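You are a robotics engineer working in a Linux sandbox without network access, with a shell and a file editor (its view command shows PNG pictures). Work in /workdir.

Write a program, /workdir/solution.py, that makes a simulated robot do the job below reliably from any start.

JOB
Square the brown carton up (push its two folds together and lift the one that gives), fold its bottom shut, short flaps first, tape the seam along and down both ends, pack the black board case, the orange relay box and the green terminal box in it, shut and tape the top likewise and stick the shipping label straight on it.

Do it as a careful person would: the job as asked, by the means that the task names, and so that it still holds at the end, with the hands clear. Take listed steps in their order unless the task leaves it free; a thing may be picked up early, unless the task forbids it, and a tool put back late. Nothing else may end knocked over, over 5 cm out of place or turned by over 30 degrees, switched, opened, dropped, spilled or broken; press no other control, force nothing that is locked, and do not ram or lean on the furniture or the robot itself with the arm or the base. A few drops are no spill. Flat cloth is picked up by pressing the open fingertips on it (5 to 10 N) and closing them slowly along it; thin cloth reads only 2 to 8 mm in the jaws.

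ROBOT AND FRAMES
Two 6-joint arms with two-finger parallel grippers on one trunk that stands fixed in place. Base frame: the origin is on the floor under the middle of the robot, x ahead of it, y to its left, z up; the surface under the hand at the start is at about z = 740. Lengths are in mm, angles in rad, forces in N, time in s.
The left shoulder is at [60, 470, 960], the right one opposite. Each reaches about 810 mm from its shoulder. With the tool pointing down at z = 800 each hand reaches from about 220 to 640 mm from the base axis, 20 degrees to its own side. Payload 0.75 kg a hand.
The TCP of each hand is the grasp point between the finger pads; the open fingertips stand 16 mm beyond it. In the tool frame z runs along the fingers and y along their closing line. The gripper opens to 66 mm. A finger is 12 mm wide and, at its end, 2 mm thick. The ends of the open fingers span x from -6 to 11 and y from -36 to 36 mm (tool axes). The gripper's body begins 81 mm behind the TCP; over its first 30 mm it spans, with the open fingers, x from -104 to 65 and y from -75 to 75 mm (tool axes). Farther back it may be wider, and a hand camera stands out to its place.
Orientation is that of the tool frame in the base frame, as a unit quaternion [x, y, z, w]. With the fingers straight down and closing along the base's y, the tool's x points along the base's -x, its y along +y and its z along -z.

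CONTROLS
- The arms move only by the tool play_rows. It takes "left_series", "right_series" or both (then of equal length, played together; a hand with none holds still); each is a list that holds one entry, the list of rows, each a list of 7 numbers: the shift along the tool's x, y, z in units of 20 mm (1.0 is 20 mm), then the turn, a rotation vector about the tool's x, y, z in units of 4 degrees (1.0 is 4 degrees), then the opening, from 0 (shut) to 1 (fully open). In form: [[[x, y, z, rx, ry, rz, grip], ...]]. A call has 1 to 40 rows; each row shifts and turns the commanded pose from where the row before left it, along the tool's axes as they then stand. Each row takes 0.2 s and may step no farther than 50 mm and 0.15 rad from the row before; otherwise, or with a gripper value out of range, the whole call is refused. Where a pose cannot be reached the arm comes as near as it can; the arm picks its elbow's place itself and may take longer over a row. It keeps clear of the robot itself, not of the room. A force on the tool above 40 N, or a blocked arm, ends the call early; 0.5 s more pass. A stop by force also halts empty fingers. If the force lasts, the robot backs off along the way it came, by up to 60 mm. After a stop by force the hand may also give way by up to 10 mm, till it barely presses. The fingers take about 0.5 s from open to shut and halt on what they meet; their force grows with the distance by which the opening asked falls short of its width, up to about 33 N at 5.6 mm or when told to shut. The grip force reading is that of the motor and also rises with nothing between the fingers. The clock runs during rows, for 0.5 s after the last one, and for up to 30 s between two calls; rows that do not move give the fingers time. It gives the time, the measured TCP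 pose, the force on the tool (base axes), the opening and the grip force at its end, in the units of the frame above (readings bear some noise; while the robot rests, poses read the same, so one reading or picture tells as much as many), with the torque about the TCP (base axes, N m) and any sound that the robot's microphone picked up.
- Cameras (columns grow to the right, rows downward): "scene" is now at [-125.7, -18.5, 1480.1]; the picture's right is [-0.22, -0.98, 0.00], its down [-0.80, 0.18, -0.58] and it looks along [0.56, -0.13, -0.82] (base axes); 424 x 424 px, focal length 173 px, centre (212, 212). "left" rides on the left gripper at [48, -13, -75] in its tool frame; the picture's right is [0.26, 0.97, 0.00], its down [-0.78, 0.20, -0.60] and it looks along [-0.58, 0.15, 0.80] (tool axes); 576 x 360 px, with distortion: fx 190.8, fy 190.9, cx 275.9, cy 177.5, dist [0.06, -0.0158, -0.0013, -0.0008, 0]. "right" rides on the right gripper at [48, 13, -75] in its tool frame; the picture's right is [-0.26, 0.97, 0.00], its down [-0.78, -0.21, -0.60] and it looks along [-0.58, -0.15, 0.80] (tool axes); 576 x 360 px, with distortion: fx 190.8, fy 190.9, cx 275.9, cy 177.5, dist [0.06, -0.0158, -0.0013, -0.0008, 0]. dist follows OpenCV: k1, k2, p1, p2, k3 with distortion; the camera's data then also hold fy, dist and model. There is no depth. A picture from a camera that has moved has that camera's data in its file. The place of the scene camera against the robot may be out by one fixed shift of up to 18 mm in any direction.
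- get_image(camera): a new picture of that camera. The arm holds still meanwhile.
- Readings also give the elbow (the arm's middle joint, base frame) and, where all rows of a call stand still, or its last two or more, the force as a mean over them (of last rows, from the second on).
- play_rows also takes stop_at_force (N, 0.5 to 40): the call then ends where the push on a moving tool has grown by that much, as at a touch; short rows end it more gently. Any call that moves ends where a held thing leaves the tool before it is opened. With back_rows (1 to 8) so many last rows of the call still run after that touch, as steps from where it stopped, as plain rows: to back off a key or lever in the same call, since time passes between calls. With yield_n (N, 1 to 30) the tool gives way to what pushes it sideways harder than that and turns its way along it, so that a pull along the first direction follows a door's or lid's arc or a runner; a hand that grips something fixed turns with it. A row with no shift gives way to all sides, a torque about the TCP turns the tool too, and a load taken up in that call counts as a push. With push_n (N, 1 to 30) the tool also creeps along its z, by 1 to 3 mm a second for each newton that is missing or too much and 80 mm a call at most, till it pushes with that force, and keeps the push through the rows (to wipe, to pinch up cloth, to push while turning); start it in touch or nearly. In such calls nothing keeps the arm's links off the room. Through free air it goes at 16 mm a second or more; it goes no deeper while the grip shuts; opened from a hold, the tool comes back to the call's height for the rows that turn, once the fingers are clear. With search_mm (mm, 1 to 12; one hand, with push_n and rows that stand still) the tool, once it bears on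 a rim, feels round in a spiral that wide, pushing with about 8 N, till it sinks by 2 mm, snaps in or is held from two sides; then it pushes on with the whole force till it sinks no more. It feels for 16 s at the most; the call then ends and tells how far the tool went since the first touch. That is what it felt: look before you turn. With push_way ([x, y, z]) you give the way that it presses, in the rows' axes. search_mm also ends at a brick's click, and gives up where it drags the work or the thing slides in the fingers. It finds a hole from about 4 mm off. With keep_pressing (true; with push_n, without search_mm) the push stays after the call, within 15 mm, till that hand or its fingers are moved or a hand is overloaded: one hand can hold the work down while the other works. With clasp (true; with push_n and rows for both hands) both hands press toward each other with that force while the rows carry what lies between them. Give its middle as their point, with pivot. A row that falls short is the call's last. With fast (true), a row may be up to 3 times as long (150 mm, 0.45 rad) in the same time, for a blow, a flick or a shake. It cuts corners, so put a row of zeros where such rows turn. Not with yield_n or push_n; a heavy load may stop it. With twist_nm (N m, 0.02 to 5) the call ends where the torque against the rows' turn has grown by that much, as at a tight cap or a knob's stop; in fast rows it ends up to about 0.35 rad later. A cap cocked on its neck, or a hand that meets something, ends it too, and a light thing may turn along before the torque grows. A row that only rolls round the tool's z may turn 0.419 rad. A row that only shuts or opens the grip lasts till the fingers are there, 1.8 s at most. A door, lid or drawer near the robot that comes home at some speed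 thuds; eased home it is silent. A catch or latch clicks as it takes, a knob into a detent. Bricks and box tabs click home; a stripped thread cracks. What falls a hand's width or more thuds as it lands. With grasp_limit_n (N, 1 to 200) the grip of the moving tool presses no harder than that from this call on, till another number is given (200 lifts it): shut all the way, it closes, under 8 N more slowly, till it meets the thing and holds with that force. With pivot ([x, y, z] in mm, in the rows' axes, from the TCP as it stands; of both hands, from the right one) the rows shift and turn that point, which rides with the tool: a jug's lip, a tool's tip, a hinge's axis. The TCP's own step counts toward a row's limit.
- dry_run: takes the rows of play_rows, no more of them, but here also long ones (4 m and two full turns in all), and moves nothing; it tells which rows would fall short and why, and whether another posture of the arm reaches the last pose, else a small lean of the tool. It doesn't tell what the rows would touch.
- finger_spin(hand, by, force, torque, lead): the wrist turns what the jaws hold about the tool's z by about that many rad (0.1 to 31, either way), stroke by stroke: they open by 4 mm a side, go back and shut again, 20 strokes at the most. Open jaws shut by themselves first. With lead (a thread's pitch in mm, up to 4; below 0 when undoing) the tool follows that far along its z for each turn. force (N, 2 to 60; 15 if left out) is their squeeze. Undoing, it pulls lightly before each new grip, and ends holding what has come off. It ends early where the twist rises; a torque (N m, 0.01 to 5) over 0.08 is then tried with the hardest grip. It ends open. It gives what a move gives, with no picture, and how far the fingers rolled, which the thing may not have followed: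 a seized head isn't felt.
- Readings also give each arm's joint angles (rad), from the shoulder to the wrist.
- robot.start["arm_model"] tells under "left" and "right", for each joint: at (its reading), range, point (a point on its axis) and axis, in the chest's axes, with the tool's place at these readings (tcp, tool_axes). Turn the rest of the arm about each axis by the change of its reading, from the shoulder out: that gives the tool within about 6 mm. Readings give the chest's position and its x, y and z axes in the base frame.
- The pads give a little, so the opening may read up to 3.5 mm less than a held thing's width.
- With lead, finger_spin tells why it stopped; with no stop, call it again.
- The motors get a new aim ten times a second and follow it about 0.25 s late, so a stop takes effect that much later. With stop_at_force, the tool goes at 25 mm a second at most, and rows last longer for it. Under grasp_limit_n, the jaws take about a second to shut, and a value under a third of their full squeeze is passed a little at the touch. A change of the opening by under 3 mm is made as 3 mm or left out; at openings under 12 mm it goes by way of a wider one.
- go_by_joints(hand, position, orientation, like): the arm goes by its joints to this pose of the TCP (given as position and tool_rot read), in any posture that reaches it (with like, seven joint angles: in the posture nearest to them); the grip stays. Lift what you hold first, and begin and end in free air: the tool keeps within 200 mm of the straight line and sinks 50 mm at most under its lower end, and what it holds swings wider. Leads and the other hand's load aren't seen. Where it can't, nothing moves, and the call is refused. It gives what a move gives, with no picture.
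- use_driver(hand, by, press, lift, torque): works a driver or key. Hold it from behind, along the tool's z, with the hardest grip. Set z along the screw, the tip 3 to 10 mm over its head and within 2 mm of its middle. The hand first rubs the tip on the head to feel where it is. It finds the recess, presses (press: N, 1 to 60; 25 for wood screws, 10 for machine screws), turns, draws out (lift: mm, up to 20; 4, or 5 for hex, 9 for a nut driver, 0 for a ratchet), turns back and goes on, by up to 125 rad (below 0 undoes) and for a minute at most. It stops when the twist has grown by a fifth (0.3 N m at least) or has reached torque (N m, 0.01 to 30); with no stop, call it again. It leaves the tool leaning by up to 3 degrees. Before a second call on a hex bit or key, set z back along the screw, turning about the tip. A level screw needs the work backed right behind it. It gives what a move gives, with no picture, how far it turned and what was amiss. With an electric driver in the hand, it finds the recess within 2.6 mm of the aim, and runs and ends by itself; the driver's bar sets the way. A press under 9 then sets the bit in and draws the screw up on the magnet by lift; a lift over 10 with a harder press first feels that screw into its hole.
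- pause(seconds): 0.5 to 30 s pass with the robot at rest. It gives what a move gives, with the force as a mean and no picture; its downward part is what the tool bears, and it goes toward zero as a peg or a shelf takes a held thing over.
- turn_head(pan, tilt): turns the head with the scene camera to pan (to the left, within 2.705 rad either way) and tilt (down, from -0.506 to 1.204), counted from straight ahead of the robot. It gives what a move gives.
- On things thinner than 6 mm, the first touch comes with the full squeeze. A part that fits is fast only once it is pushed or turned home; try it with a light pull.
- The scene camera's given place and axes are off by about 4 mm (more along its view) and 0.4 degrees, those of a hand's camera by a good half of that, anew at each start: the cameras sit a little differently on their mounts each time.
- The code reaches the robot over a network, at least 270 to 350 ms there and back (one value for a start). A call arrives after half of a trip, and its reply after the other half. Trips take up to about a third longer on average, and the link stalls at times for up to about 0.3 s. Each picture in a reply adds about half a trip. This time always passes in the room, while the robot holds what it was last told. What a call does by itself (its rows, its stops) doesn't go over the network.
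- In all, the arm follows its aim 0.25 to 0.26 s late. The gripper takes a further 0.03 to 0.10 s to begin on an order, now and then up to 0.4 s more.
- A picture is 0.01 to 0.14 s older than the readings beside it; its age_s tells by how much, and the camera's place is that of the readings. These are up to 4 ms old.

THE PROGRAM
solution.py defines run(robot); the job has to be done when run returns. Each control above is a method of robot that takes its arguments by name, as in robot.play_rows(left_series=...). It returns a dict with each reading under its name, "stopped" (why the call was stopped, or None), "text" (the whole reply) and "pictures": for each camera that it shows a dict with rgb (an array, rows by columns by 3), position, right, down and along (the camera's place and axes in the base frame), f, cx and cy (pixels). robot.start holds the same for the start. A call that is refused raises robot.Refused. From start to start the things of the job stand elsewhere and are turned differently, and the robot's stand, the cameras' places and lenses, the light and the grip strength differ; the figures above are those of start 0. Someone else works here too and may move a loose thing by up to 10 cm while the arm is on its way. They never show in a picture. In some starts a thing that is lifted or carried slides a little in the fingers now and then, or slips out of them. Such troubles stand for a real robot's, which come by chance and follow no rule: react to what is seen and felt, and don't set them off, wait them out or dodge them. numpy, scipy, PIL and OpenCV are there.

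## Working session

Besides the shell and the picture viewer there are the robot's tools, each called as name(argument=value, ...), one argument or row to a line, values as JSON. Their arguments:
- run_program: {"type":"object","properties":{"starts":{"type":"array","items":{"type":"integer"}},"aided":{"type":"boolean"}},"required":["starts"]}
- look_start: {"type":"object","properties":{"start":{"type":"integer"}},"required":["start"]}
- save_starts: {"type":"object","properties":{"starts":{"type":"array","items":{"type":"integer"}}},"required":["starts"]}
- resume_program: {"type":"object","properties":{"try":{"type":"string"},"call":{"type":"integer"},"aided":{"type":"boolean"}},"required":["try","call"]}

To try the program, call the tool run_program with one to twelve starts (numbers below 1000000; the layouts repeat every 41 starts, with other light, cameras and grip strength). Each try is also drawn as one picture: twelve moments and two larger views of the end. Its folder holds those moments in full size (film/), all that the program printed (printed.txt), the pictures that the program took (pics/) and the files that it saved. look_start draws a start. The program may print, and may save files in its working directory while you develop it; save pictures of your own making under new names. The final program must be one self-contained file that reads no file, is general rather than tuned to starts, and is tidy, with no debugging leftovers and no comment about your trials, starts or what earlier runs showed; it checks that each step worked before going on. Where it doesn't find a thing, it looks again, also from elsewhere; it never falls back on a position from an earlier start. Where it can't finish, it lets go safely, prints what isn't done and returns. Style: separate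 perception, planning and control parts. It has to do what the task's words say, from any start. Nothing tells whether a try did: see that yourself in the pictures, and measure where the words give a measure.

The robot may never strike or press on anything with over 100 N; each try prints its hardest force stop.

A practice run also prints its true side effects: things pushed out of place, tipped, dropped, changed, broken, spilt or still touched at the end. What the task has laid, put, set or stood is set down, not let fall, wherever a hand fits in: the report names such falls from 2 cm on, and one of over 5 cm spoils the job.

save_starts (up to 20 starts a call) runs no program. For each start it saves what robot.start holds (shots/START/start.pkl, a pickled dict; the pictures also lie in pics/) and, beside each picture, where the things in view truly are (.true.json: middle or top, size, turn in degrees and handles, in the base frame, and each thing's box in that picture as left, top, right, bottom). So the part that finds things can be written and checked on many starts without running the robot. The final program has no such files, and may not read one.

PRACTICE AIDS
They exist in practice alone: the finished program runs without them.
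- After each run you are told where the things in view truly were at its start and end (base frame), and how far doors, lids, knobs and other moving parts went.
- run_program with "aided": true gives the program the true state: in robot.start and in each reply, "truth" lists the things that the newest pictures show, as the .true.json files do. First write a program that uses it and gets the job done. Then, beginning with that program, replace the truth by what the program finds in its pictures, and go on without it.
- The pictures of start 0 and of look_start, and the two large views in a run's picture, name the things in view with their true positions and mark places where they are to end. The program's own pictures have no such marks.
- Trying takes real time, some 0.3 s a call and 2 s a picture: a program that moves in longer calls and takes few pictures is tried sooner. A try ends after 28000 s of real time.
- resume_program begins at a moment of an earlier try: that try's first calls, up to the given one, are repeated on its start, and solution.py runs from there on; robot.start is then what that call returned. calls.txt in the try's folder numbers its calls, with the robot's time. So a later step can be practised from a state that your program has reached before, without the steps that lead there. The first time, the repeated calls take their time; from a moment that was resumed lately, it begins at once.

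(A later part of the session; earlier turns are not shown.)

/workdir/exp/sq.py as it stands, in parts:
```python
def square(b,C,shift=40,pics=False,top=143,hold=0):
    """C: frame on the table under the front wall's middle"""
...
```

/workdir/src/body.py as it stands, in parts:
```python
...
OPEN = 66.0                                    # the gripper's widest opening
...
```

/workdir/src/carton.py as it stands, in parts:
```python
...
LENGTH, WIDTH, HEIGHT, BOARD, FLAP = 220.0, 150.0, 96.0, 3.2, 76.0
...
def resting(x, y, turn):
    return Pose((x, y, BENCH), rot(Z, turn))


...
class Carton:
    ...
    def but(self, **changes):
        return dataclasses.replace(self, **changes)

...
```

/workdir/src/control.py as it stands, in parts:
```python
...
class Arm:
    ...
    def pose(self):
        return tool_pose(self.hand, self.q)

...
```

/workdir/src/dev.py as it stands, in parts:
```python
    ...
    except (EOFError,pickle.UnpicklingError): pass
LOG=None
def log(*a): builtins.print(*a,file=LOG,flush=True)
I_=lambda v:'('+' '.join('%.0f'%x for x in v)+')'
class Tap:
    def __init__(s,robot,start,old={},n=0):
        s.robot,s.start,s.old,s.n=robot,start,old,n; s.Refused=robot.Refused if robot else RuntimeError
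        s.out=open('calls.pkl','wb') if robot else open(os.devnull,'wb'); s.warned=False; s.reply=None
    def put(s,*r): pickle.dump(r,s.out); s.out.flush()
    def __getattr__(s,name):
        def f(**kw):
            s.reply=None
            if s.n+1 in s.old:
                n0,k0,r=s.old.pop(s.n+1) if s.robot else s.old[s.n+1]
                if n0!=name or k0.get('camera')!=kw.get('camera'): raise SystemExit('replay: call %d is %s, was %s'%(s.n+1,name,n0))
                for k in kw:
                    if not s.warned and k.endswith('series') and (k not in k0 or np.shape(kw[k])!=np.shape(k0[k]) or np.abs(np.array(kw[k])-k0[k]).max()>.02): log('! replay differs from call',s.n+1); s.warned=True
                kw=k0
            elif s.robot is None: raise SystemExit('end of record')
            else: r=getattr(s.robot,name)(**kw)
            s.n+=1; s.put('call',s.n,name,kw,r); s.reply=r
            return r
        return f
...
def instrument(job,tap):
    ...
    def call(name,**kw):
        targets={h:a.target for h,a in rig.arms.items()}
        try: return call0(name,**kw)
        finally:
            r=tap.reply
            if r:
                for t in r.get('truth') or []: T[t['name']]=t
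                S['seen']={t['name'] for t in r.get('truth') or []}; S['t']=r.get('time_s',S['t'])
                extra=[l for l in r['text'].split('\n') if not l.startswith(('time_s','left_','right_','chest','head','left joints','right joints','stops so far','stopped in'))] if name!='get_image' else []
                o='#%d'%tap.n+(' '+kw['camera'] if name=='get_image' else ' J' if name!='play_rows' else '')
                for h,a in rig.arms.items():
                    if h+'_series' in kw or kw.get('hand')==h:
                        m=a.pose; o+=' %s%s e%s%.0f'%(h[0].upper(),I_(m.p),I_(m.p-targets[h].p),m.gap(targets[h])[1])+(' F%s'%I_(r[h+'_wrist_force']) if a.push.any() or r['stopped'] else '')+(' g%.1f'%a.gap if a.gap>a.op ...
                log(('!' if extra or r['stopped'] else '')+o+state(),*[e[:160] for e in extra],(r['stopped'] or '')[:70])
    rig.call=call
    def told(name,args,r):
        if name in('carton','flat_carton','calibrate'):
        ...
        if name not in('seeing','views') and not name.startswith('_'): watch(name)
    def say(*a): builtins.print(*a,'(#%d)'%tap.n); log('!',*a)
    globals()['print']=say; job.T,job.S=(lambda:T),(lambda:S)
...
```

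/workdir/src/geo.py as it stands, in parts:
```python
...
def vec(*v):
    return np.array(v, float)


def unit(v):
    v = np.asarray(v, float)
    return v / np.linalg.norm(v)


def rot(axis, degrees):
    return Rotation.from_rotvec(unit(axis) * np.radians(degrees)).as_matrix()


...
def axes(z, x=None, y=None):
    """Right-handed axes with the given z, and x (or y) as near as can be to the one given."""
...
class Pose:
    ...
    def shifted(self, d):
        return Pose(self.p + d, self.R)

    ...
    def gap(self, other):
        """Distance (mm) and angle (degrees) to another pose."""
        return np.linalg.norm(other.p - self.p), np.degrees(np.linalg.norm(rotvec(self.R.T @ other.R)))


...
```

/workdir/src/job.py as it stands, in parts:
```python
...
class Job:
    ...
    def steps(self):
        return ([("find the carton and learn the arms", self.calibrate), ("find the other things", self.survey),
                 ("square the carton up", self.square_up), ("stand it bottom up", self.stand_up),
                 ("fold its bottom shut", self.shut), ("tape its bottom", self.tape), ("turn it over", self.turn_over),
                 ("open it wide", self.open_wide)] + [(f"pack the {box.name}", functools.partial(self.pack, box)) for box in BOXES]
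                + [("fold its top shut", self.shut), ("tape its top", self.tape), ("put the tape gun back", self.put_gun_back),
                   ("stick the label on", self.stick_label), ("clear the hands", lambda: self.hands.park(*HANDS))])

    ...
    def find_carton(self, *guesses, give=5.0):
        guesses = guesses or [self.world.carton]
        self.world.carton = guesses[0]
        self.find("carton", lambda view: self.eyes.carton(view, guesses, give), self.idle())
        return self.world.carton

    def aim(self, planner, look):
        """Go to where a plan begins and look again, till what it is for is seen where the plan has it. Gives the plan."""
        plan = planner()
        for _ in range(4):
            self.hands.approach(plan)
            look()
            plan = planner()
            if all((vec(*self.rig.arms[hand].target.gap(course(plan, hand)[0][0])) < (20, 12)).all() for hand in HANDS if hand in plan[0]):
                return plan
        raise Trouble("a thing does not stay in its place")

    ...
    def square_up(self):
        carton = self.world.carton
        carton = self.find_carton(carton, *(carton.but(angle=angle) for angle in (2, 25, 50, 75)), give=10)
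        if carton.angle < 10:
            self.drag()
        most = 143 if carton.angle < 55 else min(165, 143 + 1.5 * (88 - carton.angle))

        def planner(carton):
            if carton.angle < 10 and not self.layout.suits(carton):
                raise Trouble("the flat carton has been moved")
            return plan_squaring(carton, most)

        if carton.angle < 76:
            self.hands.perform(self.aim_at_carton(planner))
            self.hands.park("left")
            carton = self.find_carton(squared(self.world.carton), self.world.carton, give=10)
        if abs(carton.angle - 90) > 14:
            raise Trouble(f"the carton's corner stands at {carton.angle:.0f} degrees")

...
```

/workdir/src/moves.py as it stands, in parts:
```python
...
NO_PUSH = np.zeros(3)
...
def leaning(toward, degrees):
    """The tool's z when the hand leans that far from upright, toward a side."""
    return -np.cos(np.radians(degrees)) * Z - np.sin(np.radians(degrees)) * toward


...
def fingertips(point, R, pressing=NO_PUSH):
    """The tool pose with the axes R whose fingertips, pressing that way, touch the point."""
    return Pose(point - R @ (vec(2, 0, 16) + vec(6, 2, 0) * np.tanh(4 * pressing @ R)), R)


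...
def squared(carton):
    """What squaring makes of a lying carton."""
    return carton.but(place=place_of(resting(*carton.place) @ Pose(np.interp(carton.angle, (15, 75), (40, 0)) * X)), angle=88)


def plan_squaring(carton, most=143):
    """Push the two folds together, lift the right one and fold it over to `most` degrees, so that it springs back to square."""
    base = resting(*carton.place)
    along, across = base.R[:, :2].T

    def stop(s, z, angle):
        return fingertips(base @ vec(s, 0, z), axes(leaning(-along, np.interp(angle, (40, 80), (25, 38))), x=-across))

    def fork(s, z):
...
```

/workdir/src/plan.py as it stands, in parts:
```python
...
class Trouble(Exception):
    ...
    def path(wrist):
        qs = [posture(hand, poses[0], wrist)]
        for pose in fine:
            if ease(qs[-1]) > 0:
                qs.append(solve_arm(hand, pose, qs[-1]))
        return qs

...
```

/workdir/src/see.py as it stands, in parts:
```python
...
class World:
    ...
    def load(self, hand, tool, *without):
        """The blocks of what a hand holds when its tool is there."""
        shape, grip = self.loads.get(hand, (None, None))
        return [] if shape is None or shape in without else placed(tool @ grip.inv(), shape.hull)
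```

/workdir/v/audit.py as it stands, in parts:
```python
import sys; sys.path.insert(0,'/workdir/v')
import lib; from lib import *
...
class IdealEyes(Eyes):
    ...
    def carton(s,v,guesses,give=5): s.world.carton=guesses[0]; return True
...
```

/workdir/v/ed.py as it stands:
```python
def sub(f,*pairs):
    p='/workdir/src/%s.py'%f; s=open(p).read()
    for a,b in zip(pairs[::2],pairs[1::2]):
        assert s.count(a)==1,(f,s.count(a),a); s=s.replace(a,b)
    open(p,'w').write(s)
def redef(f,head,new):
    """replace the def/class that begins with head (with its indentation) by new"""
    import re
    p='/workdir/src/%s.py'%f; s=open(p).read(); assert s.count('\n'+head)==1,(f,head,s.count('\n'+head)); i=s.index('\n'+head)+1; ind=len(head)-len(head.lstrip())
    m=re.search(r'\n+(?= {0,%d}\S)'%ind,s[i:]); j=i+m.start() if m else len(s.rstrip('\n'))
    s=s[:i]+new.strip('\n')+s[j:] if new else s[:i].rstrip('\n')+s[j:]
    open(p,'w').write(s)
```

```bash
cd /workdir && tail -50 /tmp/aud_all.txt | cut -c1-170
```

```text
0 (450 -180 -90) 1129s cpu13 flat(435 -190 -72) work(415 -180 -71) pack(435 -255 -110) Dlr o:L(420 110 -60) G(546 -591 12)s G(500 -660 -10)9 b:L(395 -35 135) o:L(395 -35 
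1 (418 -218 -87) 1175s cpu14 flat(405 -190 -68) work(385 -180 -65) Dlr G(465 -541 -17)s g:L(480 10 180) o:R(400 50 -150) G(460 -640 -10)12 b:L(335 -35 -25) o:R(335 -35 15
2 (406 -92 -72) 1122s cpu11 Dr G(523 -535 -12)s G(440 -620 0)12 b:L(350 -35 155) o:L(335 -35 155) Ng:l(500 92 104) g:L(335 -35 155) G(440 -620 0)12 G(440 -620 0)s | stand
3 (346 -207 -80) 1141s cpu20 flat(360 -210 -68) work(345 -190 -71) Dlr g:L(540 150 180) G(478 -644 9)s G(500 -640 -10)12 b:L(335 -35 155) o:L(335 -35 -25) g:L(335 -35 155
4 (496 -122 -99) 1169s cpu9 flat(405 -150 -68) Dlr o:L(300 170 -90) Dlr G(439 -586 15)s G(440 -620 0)12 b:L(335 -35 155) o:L(335 -35 155) g:L(335 -35 -25) G(440 -620 0)12
5 (473 -55 -125) 1145s cpu8 Dlr G(457 -410 10)s Dlr G(440 -620 0)12 b:L(335 -35 155) o:L(335 -35 155) g:L(335 -35 -25) G(440 -620 0)12 G(440 -620 0)s | square up/ease lef
6 (437 -142 -65) 1108s cpu10 G(466 -501 -10)s o:L(360 130 -30) G(440 -620 0)12 b:L(335 -35 155) o:L(335 -35 155) g:L(335 -35 155) G(440 -620 0)12 G(440 -620 0)s | square 
7 (400 -83 -77) 1100s cpu12 Dr G(420 -442 6)s G(440 -620 0)12 b:L(335 -35 155) o:L(335 -35 -25) g:L(335 -35 155) G(440 -620 0)12 G(440 -620 0)s | stand up/ease right=4 fo
8 (483 -268 -84) 1196s cpu32 flat(405 -190 -68) work(395 -180 -65) pack(405 -255 -110) Dr b:L(440 50 180) g:R(340 70 60) Dlr b:L(440 70 90) G(556 -605 -17)s G(480 -640 -1
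9 (370 -145 -67) 1091s cpu12 flat(405 -150 -64) work(385 -170 -65) o:L(340 130 150) G(432 -573 16)s G(460 -620 -10)12 b:L(320 -35 155) o:L(320 -35 155) G(460 -620 -10)12 
10 (428 -145 -91) 1133s cpu9 flat(405 -170 -68) work(385 -170 -65) Dlr G(451 -551 5)s G(460 -620 -10)12 b:L(335 -35 -25) o:L(335 -35 155) g:L(335 -35 155) G(460 -620 -10)
11 (427 -75 -76) 1156s cpu11 flat(405 -170 -68) work(385 -170 -65) Dr G(448 -522 21)s G(460 -620 -10)12 o:L(320 150 180) b:L(335 -35 155) o:L(335 -35 155) g:L(335 -35 155
12 (473 -225 -75) 1152s cpu15 flat(405 -190 -68) work(395 -180 -65) pack(395 -255 -110) Dr G(485 -568 19)s g:L(440 10 180) G(460 -640 -10)12 o:L(360 110 120) b:L(365 -35 
13 (464 -186 -88) 1182s cpu17 flat(405 -190 -68) work(395 -190 -65) pack(395 -255 -110) Dlr g:R(480 30 90) o:L(500 110 -30) G(633 -648 -5)s G(460 -640 -10)12 b:L(365 -35 
14 (378 -259 12) 1223s cpu18 flat(405 -190 -68) work(385 -180 -65) Dlr G(457 -522 6)s o:L(460 30 180) Dlr g:R(540 -30 30) G(460 -640 -10)12 b:L(335 -35 155) o:L(335 -35 1
15 (442 -185 -73) 1149s cpu12 flat(405 -150 -68) work(385 -170 -65) Dr o:L(460 230 60) G(481 -546 18)s G(460 -620 -10)12 b:L(335 -35 155) o:L(335 -35 155) g:L(335 -35 155
16 (324 -88 -86) 1168s cpu11 Dlr Dr G(420 -571 16)s G(440 -620 0)12 o:L(360 130 120) b:L(335 -35 155) o:L(335 -35 155) g:L(335 -35 155) G(440 -620 0)12 G(440 -620 0)s | s
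17 (426 -135 -90) 1154s cpu21 Dlr o:L(400 70 -60) G(449 -538 4)s G(440 -620 0)12 b:L(335 -35 155) o:L(335 -35 -25) g:L(335 -35 155) G(440 -620 0)12 G(440 -620 0)s | squar
18 (421 -145 -87) 1127s cpu21 Dlr G(480 -499 -5)s o:L(300 170 90) G(440 -620 0)12 b:L(335 -35 -25) o:L(335 -35 155) G(440 -620 0)12 G(440 -620 0)s | square up/ease left=1
19 (524 -215 -94) 1207s cpu34 flat(405 -190 -68) work(385 -180 -65) Dlr o:L(420 50 180) g:R(580 -10 30) Dr G(480 -652 13)s G(460 -640 -10)12 b:L(335 -35 155) o:L(335 -35 
20 (392 -149 22) 1191s cpu36 Dlr o:L(360 130 150) G(457 -520 5)s G(440 -620 0)12 b:L(335 -35 155) o:L(335 -35 155) g:L(335 -35 155) G(440 -620 0)12 G(440 -620 0)s | squar
21 (426 -119 -79) 1097s cpu32 G(439 -499 11)s G(440 -620 0)12 b:L(335 -35 155) o:L(335 -35 155) g:L(335 -35 155) G(440 -620 0)12 G(440 -620 0)s | stand up/ease right=5 fo
22 (423 -130 -72) 1096s cpu20 G(482 -542 3)s G(440 -620 0)12 b:L(335 -35 155) o:L(335 -35 155) g:L(335 -35 -25) G(440 -620 0)12 G(440 -620 0)s | foldhut/ease left=4 tapet
23 (472 -130 -94) 1149s cpu22 Dlr o:L(360 130 150) G(458 -537 13)s G(440 -620 0)12 b:L(335 -35 -25) o:L(335 -35 155) g:R(335 -35 -25) G(440 -620 0)12 G(440 -620 0)s | squ
24 (484 -84 -90) 1132s cpu12 Dlr G(513 -485 5)s G(460 -620 -10)12 b:L(350 -35 155) o:L(335 -35 -25) g:L(335 -35 155) G(460 -620 -10)12 G(460 -620 -10)s | square up/ease l
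25 (474 -302 -66) 1213s cpu24 flat(405 -190 -68) work(415 -190 -65) pack(405 -255 -110) Dr G(495 -650 -10)s g:R(620 -150 -120) G(520 -660 -10)s G(480 -640 -10)12 o:L(400 
26 (431 -120 -99) 1151s cpu20 Dlr o:L(360 130 120) G(456 -533 5)s G(440 -620 0)12 b:L(335 -35 -25) o:L(335 -35 155) g:L(335 -35 155) G(440 -620 0)12 G(440 -620 0)s | squa
27 (584 -263 -95) 1186s cpu21 flat(405 -210 -64) work(385 -180 -65) pack(395 -255 -110) Dr o:R(460 50 -150) Dlr g:L(380 70 -120) Dr G(532 -630 12)s G(460 -640 -10)12 b:L(
28 (374 -68 -69) 1151s cpu22 Dr G(458 -461 9)s G(440 -620 0)12 o:L(320 170 0) b:L(335 -35 155) o:L(335 -35 155) g:L(335 -35 155) G(440 -620 0)12 G(440 -620 0)s | square u
29 (441 -152 -97) 1161s cpu16 Dlr o:L(400 70 120) G(561 -526 1)s G(440 -620 0)12 b:L(335 -35 155) o:L(335 -35 155) g:L(335 -35 155) G(440 -620 0)12 G(440 -620 0)s | squar
30 (514 -64 -93) 1163s cpu26 Dlr G(452 -453 22)s o:L(360 130 120) G(440 -620 0)12 b:L(335 -35 155) o:L(335 -35 155) g:L(335 -35 155) G(440 -620 0)12 G(440 -620 0)s | squa
31 (423 -150 -104) 1158s cpu21 flat(390 -190 -72) work(385 -170 -65) Dlr G(553 -555 3)s G(460 -620 -10)12 o:L(340 130 150) b:L(335 -35 155) o:L(335 -35 155) g:L(335 -35 -
32 (412 -83 -63) 1130s cpu20 Dr G(488 -405 -12)s G(460 -620 -10)12 b:L(350 -35 155) o:L(335 -35 155) g:L(335 -35 155) G(460 -620 -10)12 G(460 -620 -10)s | square up/ease 
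33 (422 -37 -89) 1159s cpu28 Dlr G(449 -441 5)s G(440 -620 0)12 o:L(340 150 120) b:L(335 -35 155) o:L(335 -35 155) g:L(335 -35 -25) G(440 -620 0)12 G(440 -620 0)s | squar
34 (344 -156 -86) 1134s cpu17 flat(405 -170 -68) work(385 -180 -65) Dlr G(499 -526 -13)s G(460 -640 -10)12 b:L(335 -35 155) o:L(335 -35 155) g:L(335 -35 155) G(460 -640 -
35 (362 -175 -94) 1158s cpu16 flat(405 -190 -68) work(385 -180 -65) Dlr g:L(520 130 0) G(460 -649 0)s G(460 -640 -10)12 b:L(335 -35 -25) o:L(335 -35 155) g:L(335 -35 -25)
36 (475 -185 -90) 1158s cpu24 flat(405 -190 -68) work(385 -180 -65) Dlr o:L(300 150 90) G(497 -597 5)s G(460 -640 -10)12 b:L(335 -35 155) o:L(335 -35 155) g:L(335 -35 -25
37 (496 -176 -93) 1144s cpu25 flat(405 -170 -68) work(395 -170 -65) pack(395 -255 -110) Dlr G(507 -558 4)s G(460 -620 -10)12 o:L(380 90 90) b:L(365 -35 155) o:L(350 -35 1
38 (530 -212 -116) 1198s cpu47 flat(405 -190 -68) work(365 -190 -65) Dlr G(473 -580 15)s o:L(500 30 120) G(460 -660 -10)12 b:L(350 -35 155) o:L(335 -35 155) Ng:l(594 142 
39 (366 -113 -76) 1112s cpu17 flat(405 -150 -68) Dr G(486 -568 13)s G(440 -620 0)12 b:L(335 -35 -25) o:L(335 -35 -25) g:L(335 -35 -25) G(440 -620 0)12 G(440 -620 0)s | st
```

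```bash
cd /workdir && cat > /tmp/e.py <<'EOF'
import sys; sys.path.insert(0,'/workdir/v')
from ed import *
redef('moves','def plan_squaring(','''
def plan_squaring(carton):
    """Push the two folds together, lift the right one, and press the carton over so far that it springs back to square."""
    base = resting(*carton.place)
    along, across = base.R[:, :2].T

    def fold(angle, side):
        shift = np.ptp(np.interp((carton.angle, angle), (15, 75), (0, 40)))
        return base @ (vec(shift + side * LENGTH / 2, 0, BOARD) + (side > 0) * WIDTH * rot(Y, -angle)[:, 0])

    def stop(angle, away=0, up=0):
        R = axes(leaning(-along, np.interp(angle, (40, 80), (25, 40))), x=-across)
        return fingertips(fold(angle, -1) - (2 + away) * along + (up - BOARD - 1) * Z, R)

    def fork(angle, lean, finger, s, z):
        """The open right hand with its right fingertip (1) or its left one (-1) at s and z from the right fold."""
        R = axes(leaning(along, lean), x=-across)
        return fingertips(fold(angle, 1) + s * along + z * Z, R).shifted(-finger * np.sign(along @ R[:, 1]) * OPEN / 2 * R[:, 1])

    def lifting(angle, lean=30, away=0, up=0):
        return fork(angle, lean, 1, np.interp(angle, (30, 88), (-4, 3)) + away, up - 9.5)

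    def squeezing(*angles, lean=30):
        forces = np.interp(angles, (8, 15, 25, 35, 45, 60), (18, 16, 12, 8, 6, 5))
        return dict(left=[(stop(angle), force * along) for angle, force in zip(angles, forces)], pace=10,
                    right=[(lifting(angle, lean), force * unit(fold(angle, -1) - fold(angle, 1))) for angle, force in zip(angles, forces)])

    def pressing(angle, down, lean=-8, up=0):
        leftward = np.interp(angle, (88, 100), (4.5, 0)) * down / 22
        return fork(angle, lean, -1, -62, BOARD + up), -down * Z - leftward * along

    first = carton.angle
    plan = [dict(left=(stop(first, 13, 70), 0), right=(lifting(first, 30, 24, 80), OPEN)),
            dict(left=stop(first, 10, 12), right=lifting(first, 30, 16, 14), pace=12, settle=True),
            dict(left=stop(first, 7), right=lifting(first, 30, 11), pace=4), dict(left=stop(first), right=lifting(first), pace=4)]
    plan += [squeezing(*(angle for angle in angles if angle >= first))
             for angles in ((first,), (8,), (15,), (25,), (35, 45, 60), (75, 88)) if max(angles) >= first]
    return plan + [squeezing(88, lean=11), dict(right=[pressing(88, 22, 11), pressing(88, 22)], pace=10),
                   dict(left=[(stop(88, 10, 3), NO_PUSH), stop(88, 50, 8)], right=[pressing(91, 22), pressing(100, 20)], pace=8),
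                   dict(left=stop(88, 130, 200)),
                   dict(right=[pressing(*point) for point in ((110, 13), (120, 10), (130, 10), (137, 20))], pace=8, rest=5),
                   dict(right=[pressing(135, 6), pressing(120, 4), pressing(105, 1, up=3), pressing(90, 0, up=12)], pace=8),
                   dict(right=pressing(88, 0, 10, 60))]
''')
sub('job','''        carton = self.find_carton(carton, *(carton.but(angle=angle) for angle in (2, 25, 50, 75)), give=10)
''','''        carton = self.find_lying(carton)
''','''        most = 143 if carton.angle < 55 else min(165, 143 + 1.5 * (88 - carton.angle))
''','','plan_squaring(carton, most)','plan_squaring(carton)',
'''            carton = self.find_carton(squared(self.world.carton), self.world.carton, give=10)
''','''            carton = self.find_lying(squared(self.world.carton))
''','''    def aim(self, planner, look):''','''    def find_lying(self, likeliest):
        return self.find_carton(likeliest, *(likeliest.but(angle=angle) for angle in (30, 2, 60, 80, 15, 45, 100)), give=8)

    def aim(self, planner, look):''')
sub('dev',"def say(*a): builtins.print(*a,'(#%d)'%tap.n); log('!',*a)","def say(*a): log('!',*a)")
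EOF
python3 /tmp/e.py; cat v/aud; grep -n "plan_squaring" v/audit.py; ./lg 59_8 | grep -v '^#[0-9]* \(scene\|left\|right\)$' | awk '/^@3/{p=1} p{print; n++} n>84{exit}' | cut -c1-170
```

```text
#!/bin/bash
cd /workdir; n=$#; h=$(( (n+1)/2 ))
(timeout 560 python3 v/audit.py ${@:1:$h} > /tmp/a1.txt 2>&1 & [ $n -gt 1 ] && timeout 560 python3 v/audit.py ${@:$((h+1))} > /tmp/a2.txt 2>&1; wait)
cat /tmp/a1.txt /tmp/a2.txt | sed -E 's/ [bog]:L\(3[2-6][05] -[35][05] (155|-25)\)//g; s/G\([^)]*\)(s|[0-9]+)/G\1/g; s/ (Gs )?G12//g; s/ Gs \|/ |/' | cut -c1-260
@3 stand it bottom up (#167, 424 s, cpu 55)
*168 carton ly (423 -226 -75) a84 (0 0 0 -0) err(-2 0 -0 -0) a84 f0.89
#169 R(463 -354 963) e(-0 1 2)0
#170 R(285 -334 894) e(-2 -1 0)0
#171 R(289 -334 895) e(1 -0 1)1
*172 carton ly (423 -226 -75) a84 (0 0 0 0) err(-2 0 -0 -0) a84 f0.89
#173 R(289 -334 895) e(1 -0 1)0
#174 R(326 -307 896) e(1 0 1)0
#175 R(322 -306 893) e(-2 1 -1)0
#176 R(325 -307 894) e(1 0 -1)0
#177 R(326 -307 894) e(1 0 -0)0 g2.4
#178 R(326 -307 915) e(1 -1 1)0 g2.4 |carton (421 -227 760) y-74 t1
#179 R(391 -251 1043) e(-1 3 2)0 g2.4 |carton (349 -219 854) y-69 t46
#180 R(471 -187 1001) e(-2 1 0)0 g2.4 |carton (315 -205 884) y-64 t88
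#181 R(471 -186 985) e(-2 2 1)0 g2.4 |carton (315 -204 866) y-64 t88
*182 carton bu (390 -177 -65) a84 (-5 -1 2 4) err(3 0 -5 -2) a84 f0.81
@4 fold its bottom shut (#182, 457 s, cpu 56)
*183 carton bu (390 -177 -66) a84 (-7 -2 3 5) err(4 0 -5 -2) a84 f0.80
#184 L(323 497 1269) e(-1 0 1)0
#185 L(397 -14 966) e(-4 2 -7)1
#186 L(403 -18 976) e(2 -2 3)0
#187 L(401 -17 976) e(-0 -1 3)0
#188 L(402 -16 972) e(1 0 -1)0
#189 L(426 -64 967) e(2 2 -5)0 F(-11 15 -1) R(470 -187 977) e(-3 2 -7)1 F(-1 -6 2) g2.4 |carton (313 -207 864) y-64 t90 LB=36
#190 L(437 -87 948) e(2 3 -7)1 F(-10 14 2) R(471 -187 977) e(-2 1 -6)1 F(-12 -5 -2) g2.4 |carton (315 -214 864) y-64 t90 LB=68 Lw=87
#191 L(438 -92 927) e(3 -2 6)1 F(3 -3 12) R(470 -187 978) e(-3 2 -6)1 F(-8 -1 -0) g2.4 LB=90
#192 L(432 -96 927) e(-4 -6 6)1 F(-3 1 11) g3.2 |carton (320 -218 864) y-63 t90 LB=83
#193 R(471 -186 978) e(-2 2 -6)1
#194 R(487 -221 1015) e(-3 3 -0)1
*195 carton bu (388 -185 -63) a88 (-3 0 3 92) err(-2 0 0 -0) a87 f0.81
#196 R(488 -221 1015) e(-2 3 0)1
#197 R(467 -314 976) e(-2 -2 3)0
#198 R(468 -313 973) e(-0 -0 -1)0
#199 L(434 -95 927) e(-1 -5 6)1 F(-5 7 12) g2.8 R(444 -268 971) e(4 -3 -1)1 F(15 -3 0) RB=27
#200 L(429 -98 926) e(-6 -8 5)1 F(-1 -1 14) g2.8 R(424 -255 957) e(8 -7 2)2 F(15 -1 3) |carton (314 -216 864) y-64 t90 RB=51
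#201 L(431 -97 926) e(-5 -7 6)1 F(4 -7 14) g2.8 R(415 -247 927) e(4 2 6)1 F(2 0 14) RB=91
#202 L(423 -99 925) e(-6 -6 1)2 F(-1 0 11) g2.8 |carton (318 -213 864) y-64 t90 BB=35 LB=88 RB=101
#203 R(438 -305 984) e(-0 2 -1)0 RB=93
*204 carton bu (385 -182 -64) a88 (-2 90 37 92) err(-3 1 0 0) a87 f0.84
#205 R(303 -266 984) e(-1 -1 2)1 RB=89
#206 R(303 -266 981) e(-1 -0 -1)0
#207 R(306 -265 980) e(0 -0 -2)1
#208 L(421 -100 924) e(-8 -6 0)2 F(3 4 12) g2.8 R(351 -242 977) e(0 -3 -4)1 F(-12 -6 2) FB=32
#209 L(426 -97 925) e(-3 -3 1)1 F(1 4 11) g3.2 R(373 -231 960) e(2 -2 2)1 F(-10 -6 13) |carton (322 -212 864) y-64 t90 BT=5 FB=57 FT=-4
#210 L(435 -91 922) e(7 2 -2)2 F(2 0 8) g3.2 R(387 -225 957) e(9 1 26)4 F(-13 -8 36) |carton (333 -206 862) y-63 t90 BB=38 BT=14 FT=-13
!#211 L(437 -90 925) e(7 3 2)9 F(1 -1 0) g3.2 R(389 -227 958) e(12 -1 28)5 F(-2 -3 5) |carton (336 -208 863) y-63 t90 BT=1 FT=-8 Lw=89 stopped in row 3 (right hand): the 
! at play:1713 < move:1735 < perform:1902 < run:1906 < shut:2205
! Trouble: a move ended early: stopped in row 3 (right hand): the force on the tool passed its limit at 40 N (the readings are from after the stop); the commanded pose is
#212 R(397 -263 1002) e(-0 4 -1)1 FB=32 FT=-1
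#213 L(440 -90 934) e(3 -1 8)2 |carton (330 -211 864) y-64 t90 BB=19 RB=86
#214 L(398 -64 975) e(0 -5 16)2
#215 R(322 -497 1270) e(-2 -1 2)1
#216 J R(314 -497 1264) e(-10 -0 -4)2
#217 L(326 494 1278) e(2 -2 10)2 |black (450 26 753) y-53 t0 |carton (338 -175 864) y-74 t90
#218 J L(316 495 1263) e(-8 -1 -5)3
@4 fold its bottom shut (#218, 547 s, cpu 57)
*219 carton bu (409 -155 -72) a89 (-2 90 35 92) f0.61 s0.51 f0.60
#220 R(313 -497 1264) e(-3 -1 3)1
#221 R(440 -204 1003) e(1 -0 -0)0
*222 carton bu (411 -154 -75) a90 (-1 90 33 92) err(-1 1 0 -1) a89 f0.62 s0.50 f0.63
#223 R(441 -202 1005) e(1 -0 0)0
#224 R(459 -182 969) e(1 -1 -0)0 |black (454 30 753) y-49 t0 |carton (348 -169 864) y-73 t90
#225 R(458 -181 969) e(1 -1 -0)0 FB=28
#226 R(457 -181 969) e(-1 -0 -1)1
! at move:1740 < perform:1902 < bring_carton:2185 < shut:2202
! Trouble: the right fingers read 0 mm instead of 3 mm
#227 R(449 -229 1002) e(-1 2 1)1
#228 L(281 492 1308) e(0 0 -1)0
#229 R(324 -497 1267) e(-0 -0 -0)0
#230 L(323 497 1268) e(-1 0 0)0
@4 fold its bottom shut (#230, 577 s, cpu 60)
*231 carton bu (420 -145 -74) a90 (-0 90 31 92) f0.63 s0.50 f0.63
#232 R(323 -498 1268) e(-1 -1 0)1
#233 R(455 -193 1007) e(1 -2 -1)0
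#234 R(455 -191 1008) e(0 0 -0)1
#235 R(453 -190 1009) e(-1 1 1)1
#236 R(454 -191 1007) e(0 0 -0)0
*237 carton bu (420 -145 -73) a90 (0 90 29 92) err(-1 1 0 -0) a89 f0.65 s0.51 f0.62
#238 R(455 -191 1008) e(-1 -0 -1)1
#239 R(476 -172 981) e(4 -3 9)1 |black (458 33 753) y-45 t0 |carton (362 -168 864) y-71 t90 BB=16 BT=6
#240 R(468 -169 961) e(-3 1 -11)1 |black (461 37 753) y-42 t0 |carton (361 -159 864) y-71 t90 BT=2
#241 R(469 -168 975) e(-3 2 3)0
#242 R(472 -170 971) e(1 -0 -1)0
#243 R(474 -170 971) e(2 -0 -1)0
! at move:1740 < perform:1902 < bring_carton:2185 < shut:2202
```

```bash
cd /workdir && f(){ ./lg $1 | grep -v '^#[0-9]* \(scene\|left\|right\)$' | awk '/^@4/{p=1} p{print; n++} n>'$2'{exit}' | grep -E '=|^\*|!' | cut -c1-150; }; f 58_17 34; f 59_0 36; ls runs/059_start8 runs/059_start8/film; python3 - <<'EOF'
import json
t=json.load(open('/workdir/shots/8/'+[f for f in __import__('os').listdir('/workdir/shots/8') if 'scene' in f and 'true' in f][0])) if 0 else None
EOF
```

```text
*142 carton bu (386 -152 -66) a83 (-8 -2 1 5) err(4 5 -5 -1) a84 f0.76
#145 L(420 -42 968) e(-1 1 -4)1 F(-9 14 1) R(466 -161 979) e(-7 7 -5)2 F(-1 -4 2) g2.4 |carton (307 -186 864) y-63 t90 LB=35
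#146 L(433 -63 949) e(2 3 -6)1 F(-9 15 3) R(469 -165 979) e(-4 2 -5)1 F(-9 -6 -0) g2.4 |carton (312 -196 864) y-64 t90 LB=65 Lw=87
#147 L(432 -67 919) e(1 -0 -2)1 F(2 -2 6) R(468 -164 979) e(-5 3 -5)1 F(4 0 4) g2.4 LB=98
#148 L(425 -71 917) e(-6 -5 -4)1 F(-2 0 6) g2.7 LB=94
*151 carton bu (385 -161 -65) a87 (-2 0 0 92) err(-0 4 -1 -0) a87 f0.74
#154 L(427 -70 917) e(-5 -4 -3)1 F(-4 6 10) g2.7 R(435 -245 970) e(1 -1 -2)0 F(14 -2 1) RB=30
#155 L(423 -73 918) e(-8 -7 -3)1 F(-2 2 10) g2.7 R(416 -230 955) e(5 -5 0)1 F(14 -1 1) |carton (306 -192 864) y-68 t90 RB=55
#156 L(423 -73 918) e(-8 -6 -3)1 F(0 -3 10) g2.7 R(408 -225 926) e(2 1 5)1 F(2 1 12) RB=90
#157 L(419 -73 917) e(-7 -4 -5)3 F(-2 2 9) g8.2 |carton (310 -190 864) y-67 t90 BB=30 LB=99 RB=96
*159 carton bu (379 -160 -67) a88 (-1 90 40 92) err(-2 4 0 0) a87 f0.80
#160 R(295 -240 981) e(0 -1 -1)0 RB=88
#163 L(419 -74 917) e(-6 -5 -5)2 F(3 4 6) g8.5 R(343 -215 981) e(1 -1 -0)0 F(-11 -6 3) FB=30
#164 L(418 -74 918) e(-7 -5 -5)2 F(2 -2 9) g8.5 R(364 -206 960) e(2 0 1)0 F(-8 -2 4) FB=60
#165 L(426 -69 916) e(1 -0 -6)1 F(3 -4 6) g8.8 R(378 -200 953) e(8 3 22)4 F(-10 -7 28) |carton (319 -187 863) y-67 t90 BT=7 FB=65 FT=-8
#166 L(421 -73 920) e(-7 -4 -2)1 g6.1 R(373 -203 930) e(3 0 -1)0 F(-1 -0 13) |carton (310 -192 864) y-67 t90 BB=25 BT=1 FB=90 FT=1
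#167 L(427 -70 926) e(0 -2 4)1 BB=15 LB=95
#168 L(381 -26 970) e(1 -1 1)0 LB=90
*169 carton bu (382 -160 -67) a88 (90 90 20 92) err(1 4 0 -1) a88 f0.76
#174 L(352 -110 961) e(-10 -4 -3)2 F(4 -0 9) R(372 -202 930) e(3 1 -1)0 F(-1 -1 13) BB=58
#175 L(346 -112 929) e(-13 -5 -2)1 F(-4 3 16) R(373 -203 930) e(3 0 -1)0 F(-0 1 11) BB=90
*135 carton bu (424 -185 -71) a84 (-3 1 4 1) err(3 2 -2 0) a84 f0.92
#139 L(469 -80 968) e(-1 -1 -4)0 F(-13 19 -0) R(506 -204 979) e(4 -6 -5)1 F(-1 -6 4) g2.4 LB=37
#140 L(481 -101 947) e(3 3 -8)1 F(-15 20 1) R(507 -204 980) e(5 -7 -4)1 F(-4 -4 3) g2.4 |carton (351 -224 864) y-72 t90 LB=66 Lw=93
#141 L(478 -105 920) e(1 -1 -1)1 F(4 -4 7) R(506 -203 980) e(4 -6 -4)1 F(-5 -2 4) g2.4 |carton (349 -217 864) y-72 t90 LB=96 Lw=90
#142 L(476 -107 919) e(-2 -3 -2)0 F(4 -3 8) g2.8 |carton (348 -210 864) y-72 t90 LB=92 Lw=87
*145 carton bu (424 -189 -73) a87 (-2 2 4 92) err(2 2 0 -0) a87 f0.90
#150 L(476 -107 919) e(-2 -3 -2)0 F(-5 8 9) g2.8 R(465 -277 972) e(3 0 0)0 F(15 -3 0) RB=29
#151 L(472 -110 919) e(-6 -6 -2)1 F(2 -1 11) g2.8 R(448 -260 956) e(7 -5 1)1 F(14 -2 1) |carton (341 -210 864) y-74 t90 FT=4 RB=55
#152 L(473 -110 919) e(-5 -6 -1)1 F(-8 9 7) g2.8 R(438 -253 925) e(2 3 4)1 F(0 0 10) RB=93
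#153 L(468 -110 919) e(-4 -4 -0)3 F(4 -7 2) g7.2 |carton (347 -210 864) y-73 t90 BB=31 FT=-1 LB=97
*155 carton bu (421 -189 -72) a88 (-3 90 35 92) err(-0 2 0 1) a87 f0.87
#156 R(329 -258 981) e(1 2 -0)0 RB=88
#159 L(467 -110 919) e(-5 -4 1)3 F(10 -8 2) g7.2 R(379 -242 979) e(0 -2 -2)0 F(-12 -6 3) FB=31
#160 L(467 -109 918) e(-6 -4 -1)3 F(2 0 1) g7.2 R(401 -236 958) e(2 -2 -1)0 F(-8 -2 4) FB=61
#161 L(474 -104 918) e(1 2 -1)1 F(-2 10 -1) g7.6 R(414 -230 954) e(7 1 24)3 F(-13 -7 30) |carton (356 -209 863) y-71 t90 BT=5 FB=65 FT=-8
#162 L(470 -108 920) e(-3 -3 1)1 g5.6 R(412 -233 931) e(4 -2 -0)1 F(4 1 14) |carton (348 -212 864) y-73 t90 BB=26 BT=1 FB=90 FT=1
#163 L(478 -105 924) e(5 0 5)0 BB=16
#164 L(433 -58 967) e(2 -2 1)0 LB=90
*165 carton bu (423 -189 -72) a88 (90 90 20 92) err(2 2 0 0) a88 f0.97
! at approach:1894 < run:1905 < shut:2206
! Trouble: the left arm cannot reach all the way
#166 R(411 -269 976) e(-1 1 -1)0 |carton (356 -236 864) y-69 t90 FB=50
runs/059_start8:
calls.pkl
calls.txt
film
film.png
log.txt
pics
printed.txt
solution.py

runs/059_start8/film:
00_0s.png
01_291s.png
02_424s.png
03_634s.png
04_767s.png
05_937s.png
06_987s.png
07_1101s.png
08_1126s.png
09_1171s.png
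10_1180s.png
11_1207s.pngTraceback (most recent call last):
  File "/workdir/./lg", line 20, in <module>
    step=''; print(l)
             ~~~~~^^^
BrokenPipeError: [Errno 32] Broken pipe
```

```bash
cd /workdir && cat > /tmp/e.py <<'EOF'
import sys; sys.path.insert(0,'/workdir/v')
from ed import *
sub('dev','''            s.reply=None
            if s.n+1 in s.old:''','''            s.reply=None
            while s.n+1 in s.old and s.old[s.n+1][1].get('auto'): s.n+=1; s.put('call',s.n,*s.old[s.n])
            s.live=s.n+1 not in s.old
            if s.n+1 in s.old:''',
'''    def __getattr__(s,name):''','''    def snap(s,cams=('scene','left','right')):
        if s.robot is None or s.n+1 in s.old: return
        for c in cams: r=s.robot.get_image(camera=c); s.n+=1; s.put('call',s.n,'get_image',dict(camera=c,auto=True),r)
        log('!#%d auto pictures'%s.n)
    def __getattr__(s,name):''',
'''(r['stopped'] or '')[:70])
''','''(r['stopped'] or '')[:70])
                if name=='play_rows' and (r['stopped'] or len(next(iter(kw.values()))[0])<40 and any(h+'_series' in kw and a.pose.gap(targets[h])[0]>20 for h,a in rig.arms.items())) or SNAP(tap.n,job): tap.snap()
''','''LOG=None
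''','''LOG=None
SNAP=lambda n,job:False
''')
EOF
python3 /tmp/e.py; ./mk 59_8 4 209 stop=4 >/dev/null; cat > exp/stop1.py <<'EOF'
def experiment(job):
    try: job.steps()[0][1]()
    except Trouble as t: log('! Trouble',t)
EOF
./mk 59_8 4 209 exp=exp/stop1.py
```

```text
resume 059_start8 call 209
01:39:52 2487 lines
```

resume_program(
  try="059_start8",
  call=209,
  aided=true,
)

```text
start 8: the program ran to its end; ended at 531 s after 8 calls; force stops 1, the hardest at 40 N; side effects: sp carton back is still touched; sp carton back bottom is still touched; sp carton front bottom is still touched; sp carton left bottom is still touched; picture: runs/060_start8/film.png
truly, at the start (base frame, mm): brown carton middle [466.0, -261.0, 742.0], turned -83.0 degrees; black board case middle [417.0, 14.0, 753.0], turned -42.0 degrees; brown carton inside top [424.0, -265.0, 818.0], turned -83.0 degrees; orange relay box middle [564.0, 131.0, 757.0], turned 112.0 degrees; green terminal box middle [342.0, -122.0, 755.0], turned -112.0 degrees; shipping label middle [577.0, 1.0, 815.0], turned -87.0 degrees; brown carton back bottom flap middle [398.0, -419.0, 751.0], turned to 0.0 degrees (shut 90.0, open 0.0); brown carton front bottom flap middle [380.0, -270.0, 742.0], turned to 0.0 degrees (shut 90.0, open 0.0); brown carton left bottom flap middle [380.0, -235.0, 748.0], turned to 0.0 degrees (shut 90.0, open 0.0); brown carton back wall middle [483.0, -409.0, 751.0], turned to 178.0 degrees (shut 90.0, open 0.0); brown carton left wall middle [462.0, -226.0, 748.0], turned to 2.0 degrees (shut 90.0, open 0.0); brown carton back top flap middle [569.0, -400.0, 751.0], turned to 0.0 degrees (shut 90.0, open 0.0); brown carton front top flap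 middle [552.0, -251.0, 742.0], turned to 0.0 degrees (shut 90.0, open 0.0); brown carton left top flap middle [544.0, -216.0, 748.0], turned to 0.0 degrees (shut 90.0, open 0.0); blue tape gun middle [541.0, -595.0, 769.0], turned -17.0 degrees; label feeder middle [603.0, 3.0, 777.0], turned -87.0 degrees
truly, at the end (base frame, mm): brown carton middle [336.0, -207.0, 864.0], turned -63.0 degrees; black board case middle [444.0, 23.0, 753.0], turned -59.0 degrees; green terminal box middle [340.0, 106.0, 755.0], turned 0.0 degrees; shipping label middle [577.0, 1.0, 815.0], turned -87.0 degrees; brown carton front bottom flap middle [366.0, -193.0, 931.0], turned to 59.6 degrees (shut 90.0, open 0.0); brown carton back bottom flap middle [455.0, -152.0, 943.0], turned to 36.5 degrees (shut 90.0, open 0.0); brown carton right bottom flap middle [439.0, -240.0, 910.0], turned to 87.1 degrees (shut 90.0, open 0.0); brown carton left bottom flap middle [372.0, -109.0, 909.0], turned to 88.5 degrees (shut 90.0, open 0.0); brown carton back wall middle [475.0, -141.0, 864.0], turned to 91.3 degrees (shut 90.0, open 0.0); brown carton left wall middle [356.0, -74.0, 864.0], turned to 88.7 degrees (shut 90.0, open 0.0); brown carton left top flap middle [356.0, -74.0, 782.0], turned to 0.0 degrees (shut 90.0, open 0.0); brown carton front top flap middle [333.0, -209.0, 778.0], turned to -6.7 degrees (shut 90.0, open 0.0); label feeder middle [603.0, 3.0, 777.0], turned -87.0 degrees
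truly, parts that move: brown carton back bottom flap turns from 90 (shut) to 0 (open) degrees: 0 at the start, -1.6 to 38.8 on the way, 36.5 at the end; brown carton front bottom flap turns from 90 (shut) to 0 (open) degrees: 0 at the start, -1.7 to 59.8 on the way, 59.6 at the end; brown carton left bottom flap turns from 90 (shut) to 0 (open) degrees: 0 at the start, 0 to 89.6 on the way, 88.5 at the end; brown carton back wall turns from 90 (shut) to 0 (open) degrees: 178 at the start, 45 to 178 on the way, 91.3 at the end; brown carton left wall turns from 90 (shut) to 0 (open) degrees: 2 at the start, 2 to 135.1 on the way, 88.7 at the end; brown carton back top flap turns from 90 (shut) to 0 (open) degrees: 0 at the start, -0.8 to 14.7 on the way, 14.7 at the end; brown carton front top flap turns from 90 (shut) to 0 (open) degrees: 0 at the start, -13 to 2.5 on the way, -6.7 at the end; brown carton left top flap turns from 90 (shut) to 0 (open) degrees: 0 at the start, 0 to 0 on the way, 0 at the end
```

```bash
cd /workdir && ./lg last | cut -c1-150; python3 v/show.py last 3 0.9 211:213 z500 @390,-180,920
```

```text
01:46:49
== 060_start8
@4 fold its bottom shut (#182, 0 s, cpu 1)
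#183 scene |black (444 23 753) y-59 t0 |carton (315 -204 866) y-64 t88 Lw=84 |green (340 106 755) y0 t0 |orange (564 131 757) y112 t0 |label (577 1 81
*183 carton bu (390 -177 -66) a84 (-7 -2 3 5) err(4 0 -5 -2) a84 f0.80
#184 L(323 497 1269) e(-1 0 1)0
#185 L(397 -14 966) e(-4 2 -7)1
#186 L(403 -18 976) e(2 -2 3)0
#187 L(401 -17 976) e(-0 -1 3)0
#188 L(402 -16 972) e(1 0 -1)0
#189 L(426 -64 967) e(2 2 -5)0 F(-11 15 -1) R(470 -187 977) e(-3 2 -7)1 F(-1 -6 2) g2.4 |carton (313 -207 864) y-64 t90 LB=36
#190 L(437 -87 948) e(2 3 -7)1 F(-10 14 2) R(471 -187 977) e(-2 1 -6)1 F(-12 -5 -2) g2.4 |carton (315 -214 864) y-64 t90 LB=68 Lw=87
#191 L(438 -92 927) e(3 -2 6)1 F(3 -3 12) R(470 -187 978) e(-3 2 -6)1 F(-8 -1 -0) g2.4 LB=90
#192 L(432 -96 927) e(-4 -6 6)1 F(-3 1 11) g3.2 |carton (320 -218 864) y-63 t90 LB=83
#193 R(471 -186 978) e(-2 2 -6)1
#194 R(487 -221 1015) e(-3 3 -0)1
#195 scene
*195 carton bu (388 -185 -63) a88 (-3 0 3 92) err(-2 0 0 -0) a87 f0.81
#196 R(488 -221 1015) e(-2 3 0)1
#197 R(467 -314 976) e(-2 -2 3)0
#198 R(468 -313 973) e(-0 -0 -1)0
#199 L(434 -95 927) e(-1 -5 6)1 F(-5 7 12) g2.8 R(444 -268 971) e(4 -3 -1)1 F(15 -3 0) RB=27
#200 L(429 -98 926) e(-6 -8 5)1 F(-1 -1 14) g2.8 R(424 -255 957) e(8 -7 2)2 F(15 -1 3) |carton (314 -216 864) y-64 t90 RB=51
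#201 L(431 -97 926) e(-5 -7 6)1 F(4 -7 14) g2.8 R(415 -247 927) e(4 2 6)1 F(2 0 14) RB=91
#202 L(423 -99 925) e(-6 -6 1)2 F(-1 0 11) g2.8 |carton (318 -213 864) y-64 t90 BB=35 LB=88 RB=101
#203 R(438 -305 984) e(-0 2 -1)0 RB=93
#204 scene
*204 carton bu (385 -182 -64) a88 (-2 90 37 92) err(-3 1 0 0) a87 f0.84
#205 R(303 -266 984) e(-1 -1 2)1 RB=89
#206 R(303 -266 981) e(-1 -0 -1)0
#207 R(306 -265 980) e(0 -0 -2)1
#208 L(421 -100 924) e(-8 -6 0)2 F(3 4 12) g2.8 R(351 -242 977) e(0 -3 -4)1 F(-12 -6 2) FB=32
#209 L(426 -97 925) e(-3 -3 1)1 F(1 4 11) g3.2 R(373 -231 960) e(2 -2 2)1 F(-10 -6 13) |carton (322 -212 864) y-64 t90 BT=5 FB=57 FT=-4
#210 L(435 -91 923) e(7 2 -2)1 F(3 -0 8) g3.2 R(387 -225 957) e(9 1 26)4 F(-14 -9 36) |carton (333 -206 862) y-63 t90 BB=38 BT=15 FT=-13 |feeder (603 
!#213 auto pictures
!#214 L(438 -90 926) e(7 3 2)9 F(1 -1 0) g3.2 R(390 -227 959) e(12 -0 28)5 F(-3 -4 4) |carton (336 -208 863) y-63 t90 FT=-8 Lw=89 stopped in row 3 (ri
!#217 auto pictures
! at play:1718 < move:1740 < perform:1907 < run:1911 < shut:2212
! Trouble a move ended early: stopped in row 3 (right hand): the force on the tool passed its limit at 40 N (the readings are from after the stop); th
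@end (#217, 529 s, cpu 2)
[211, 212, 213]
```

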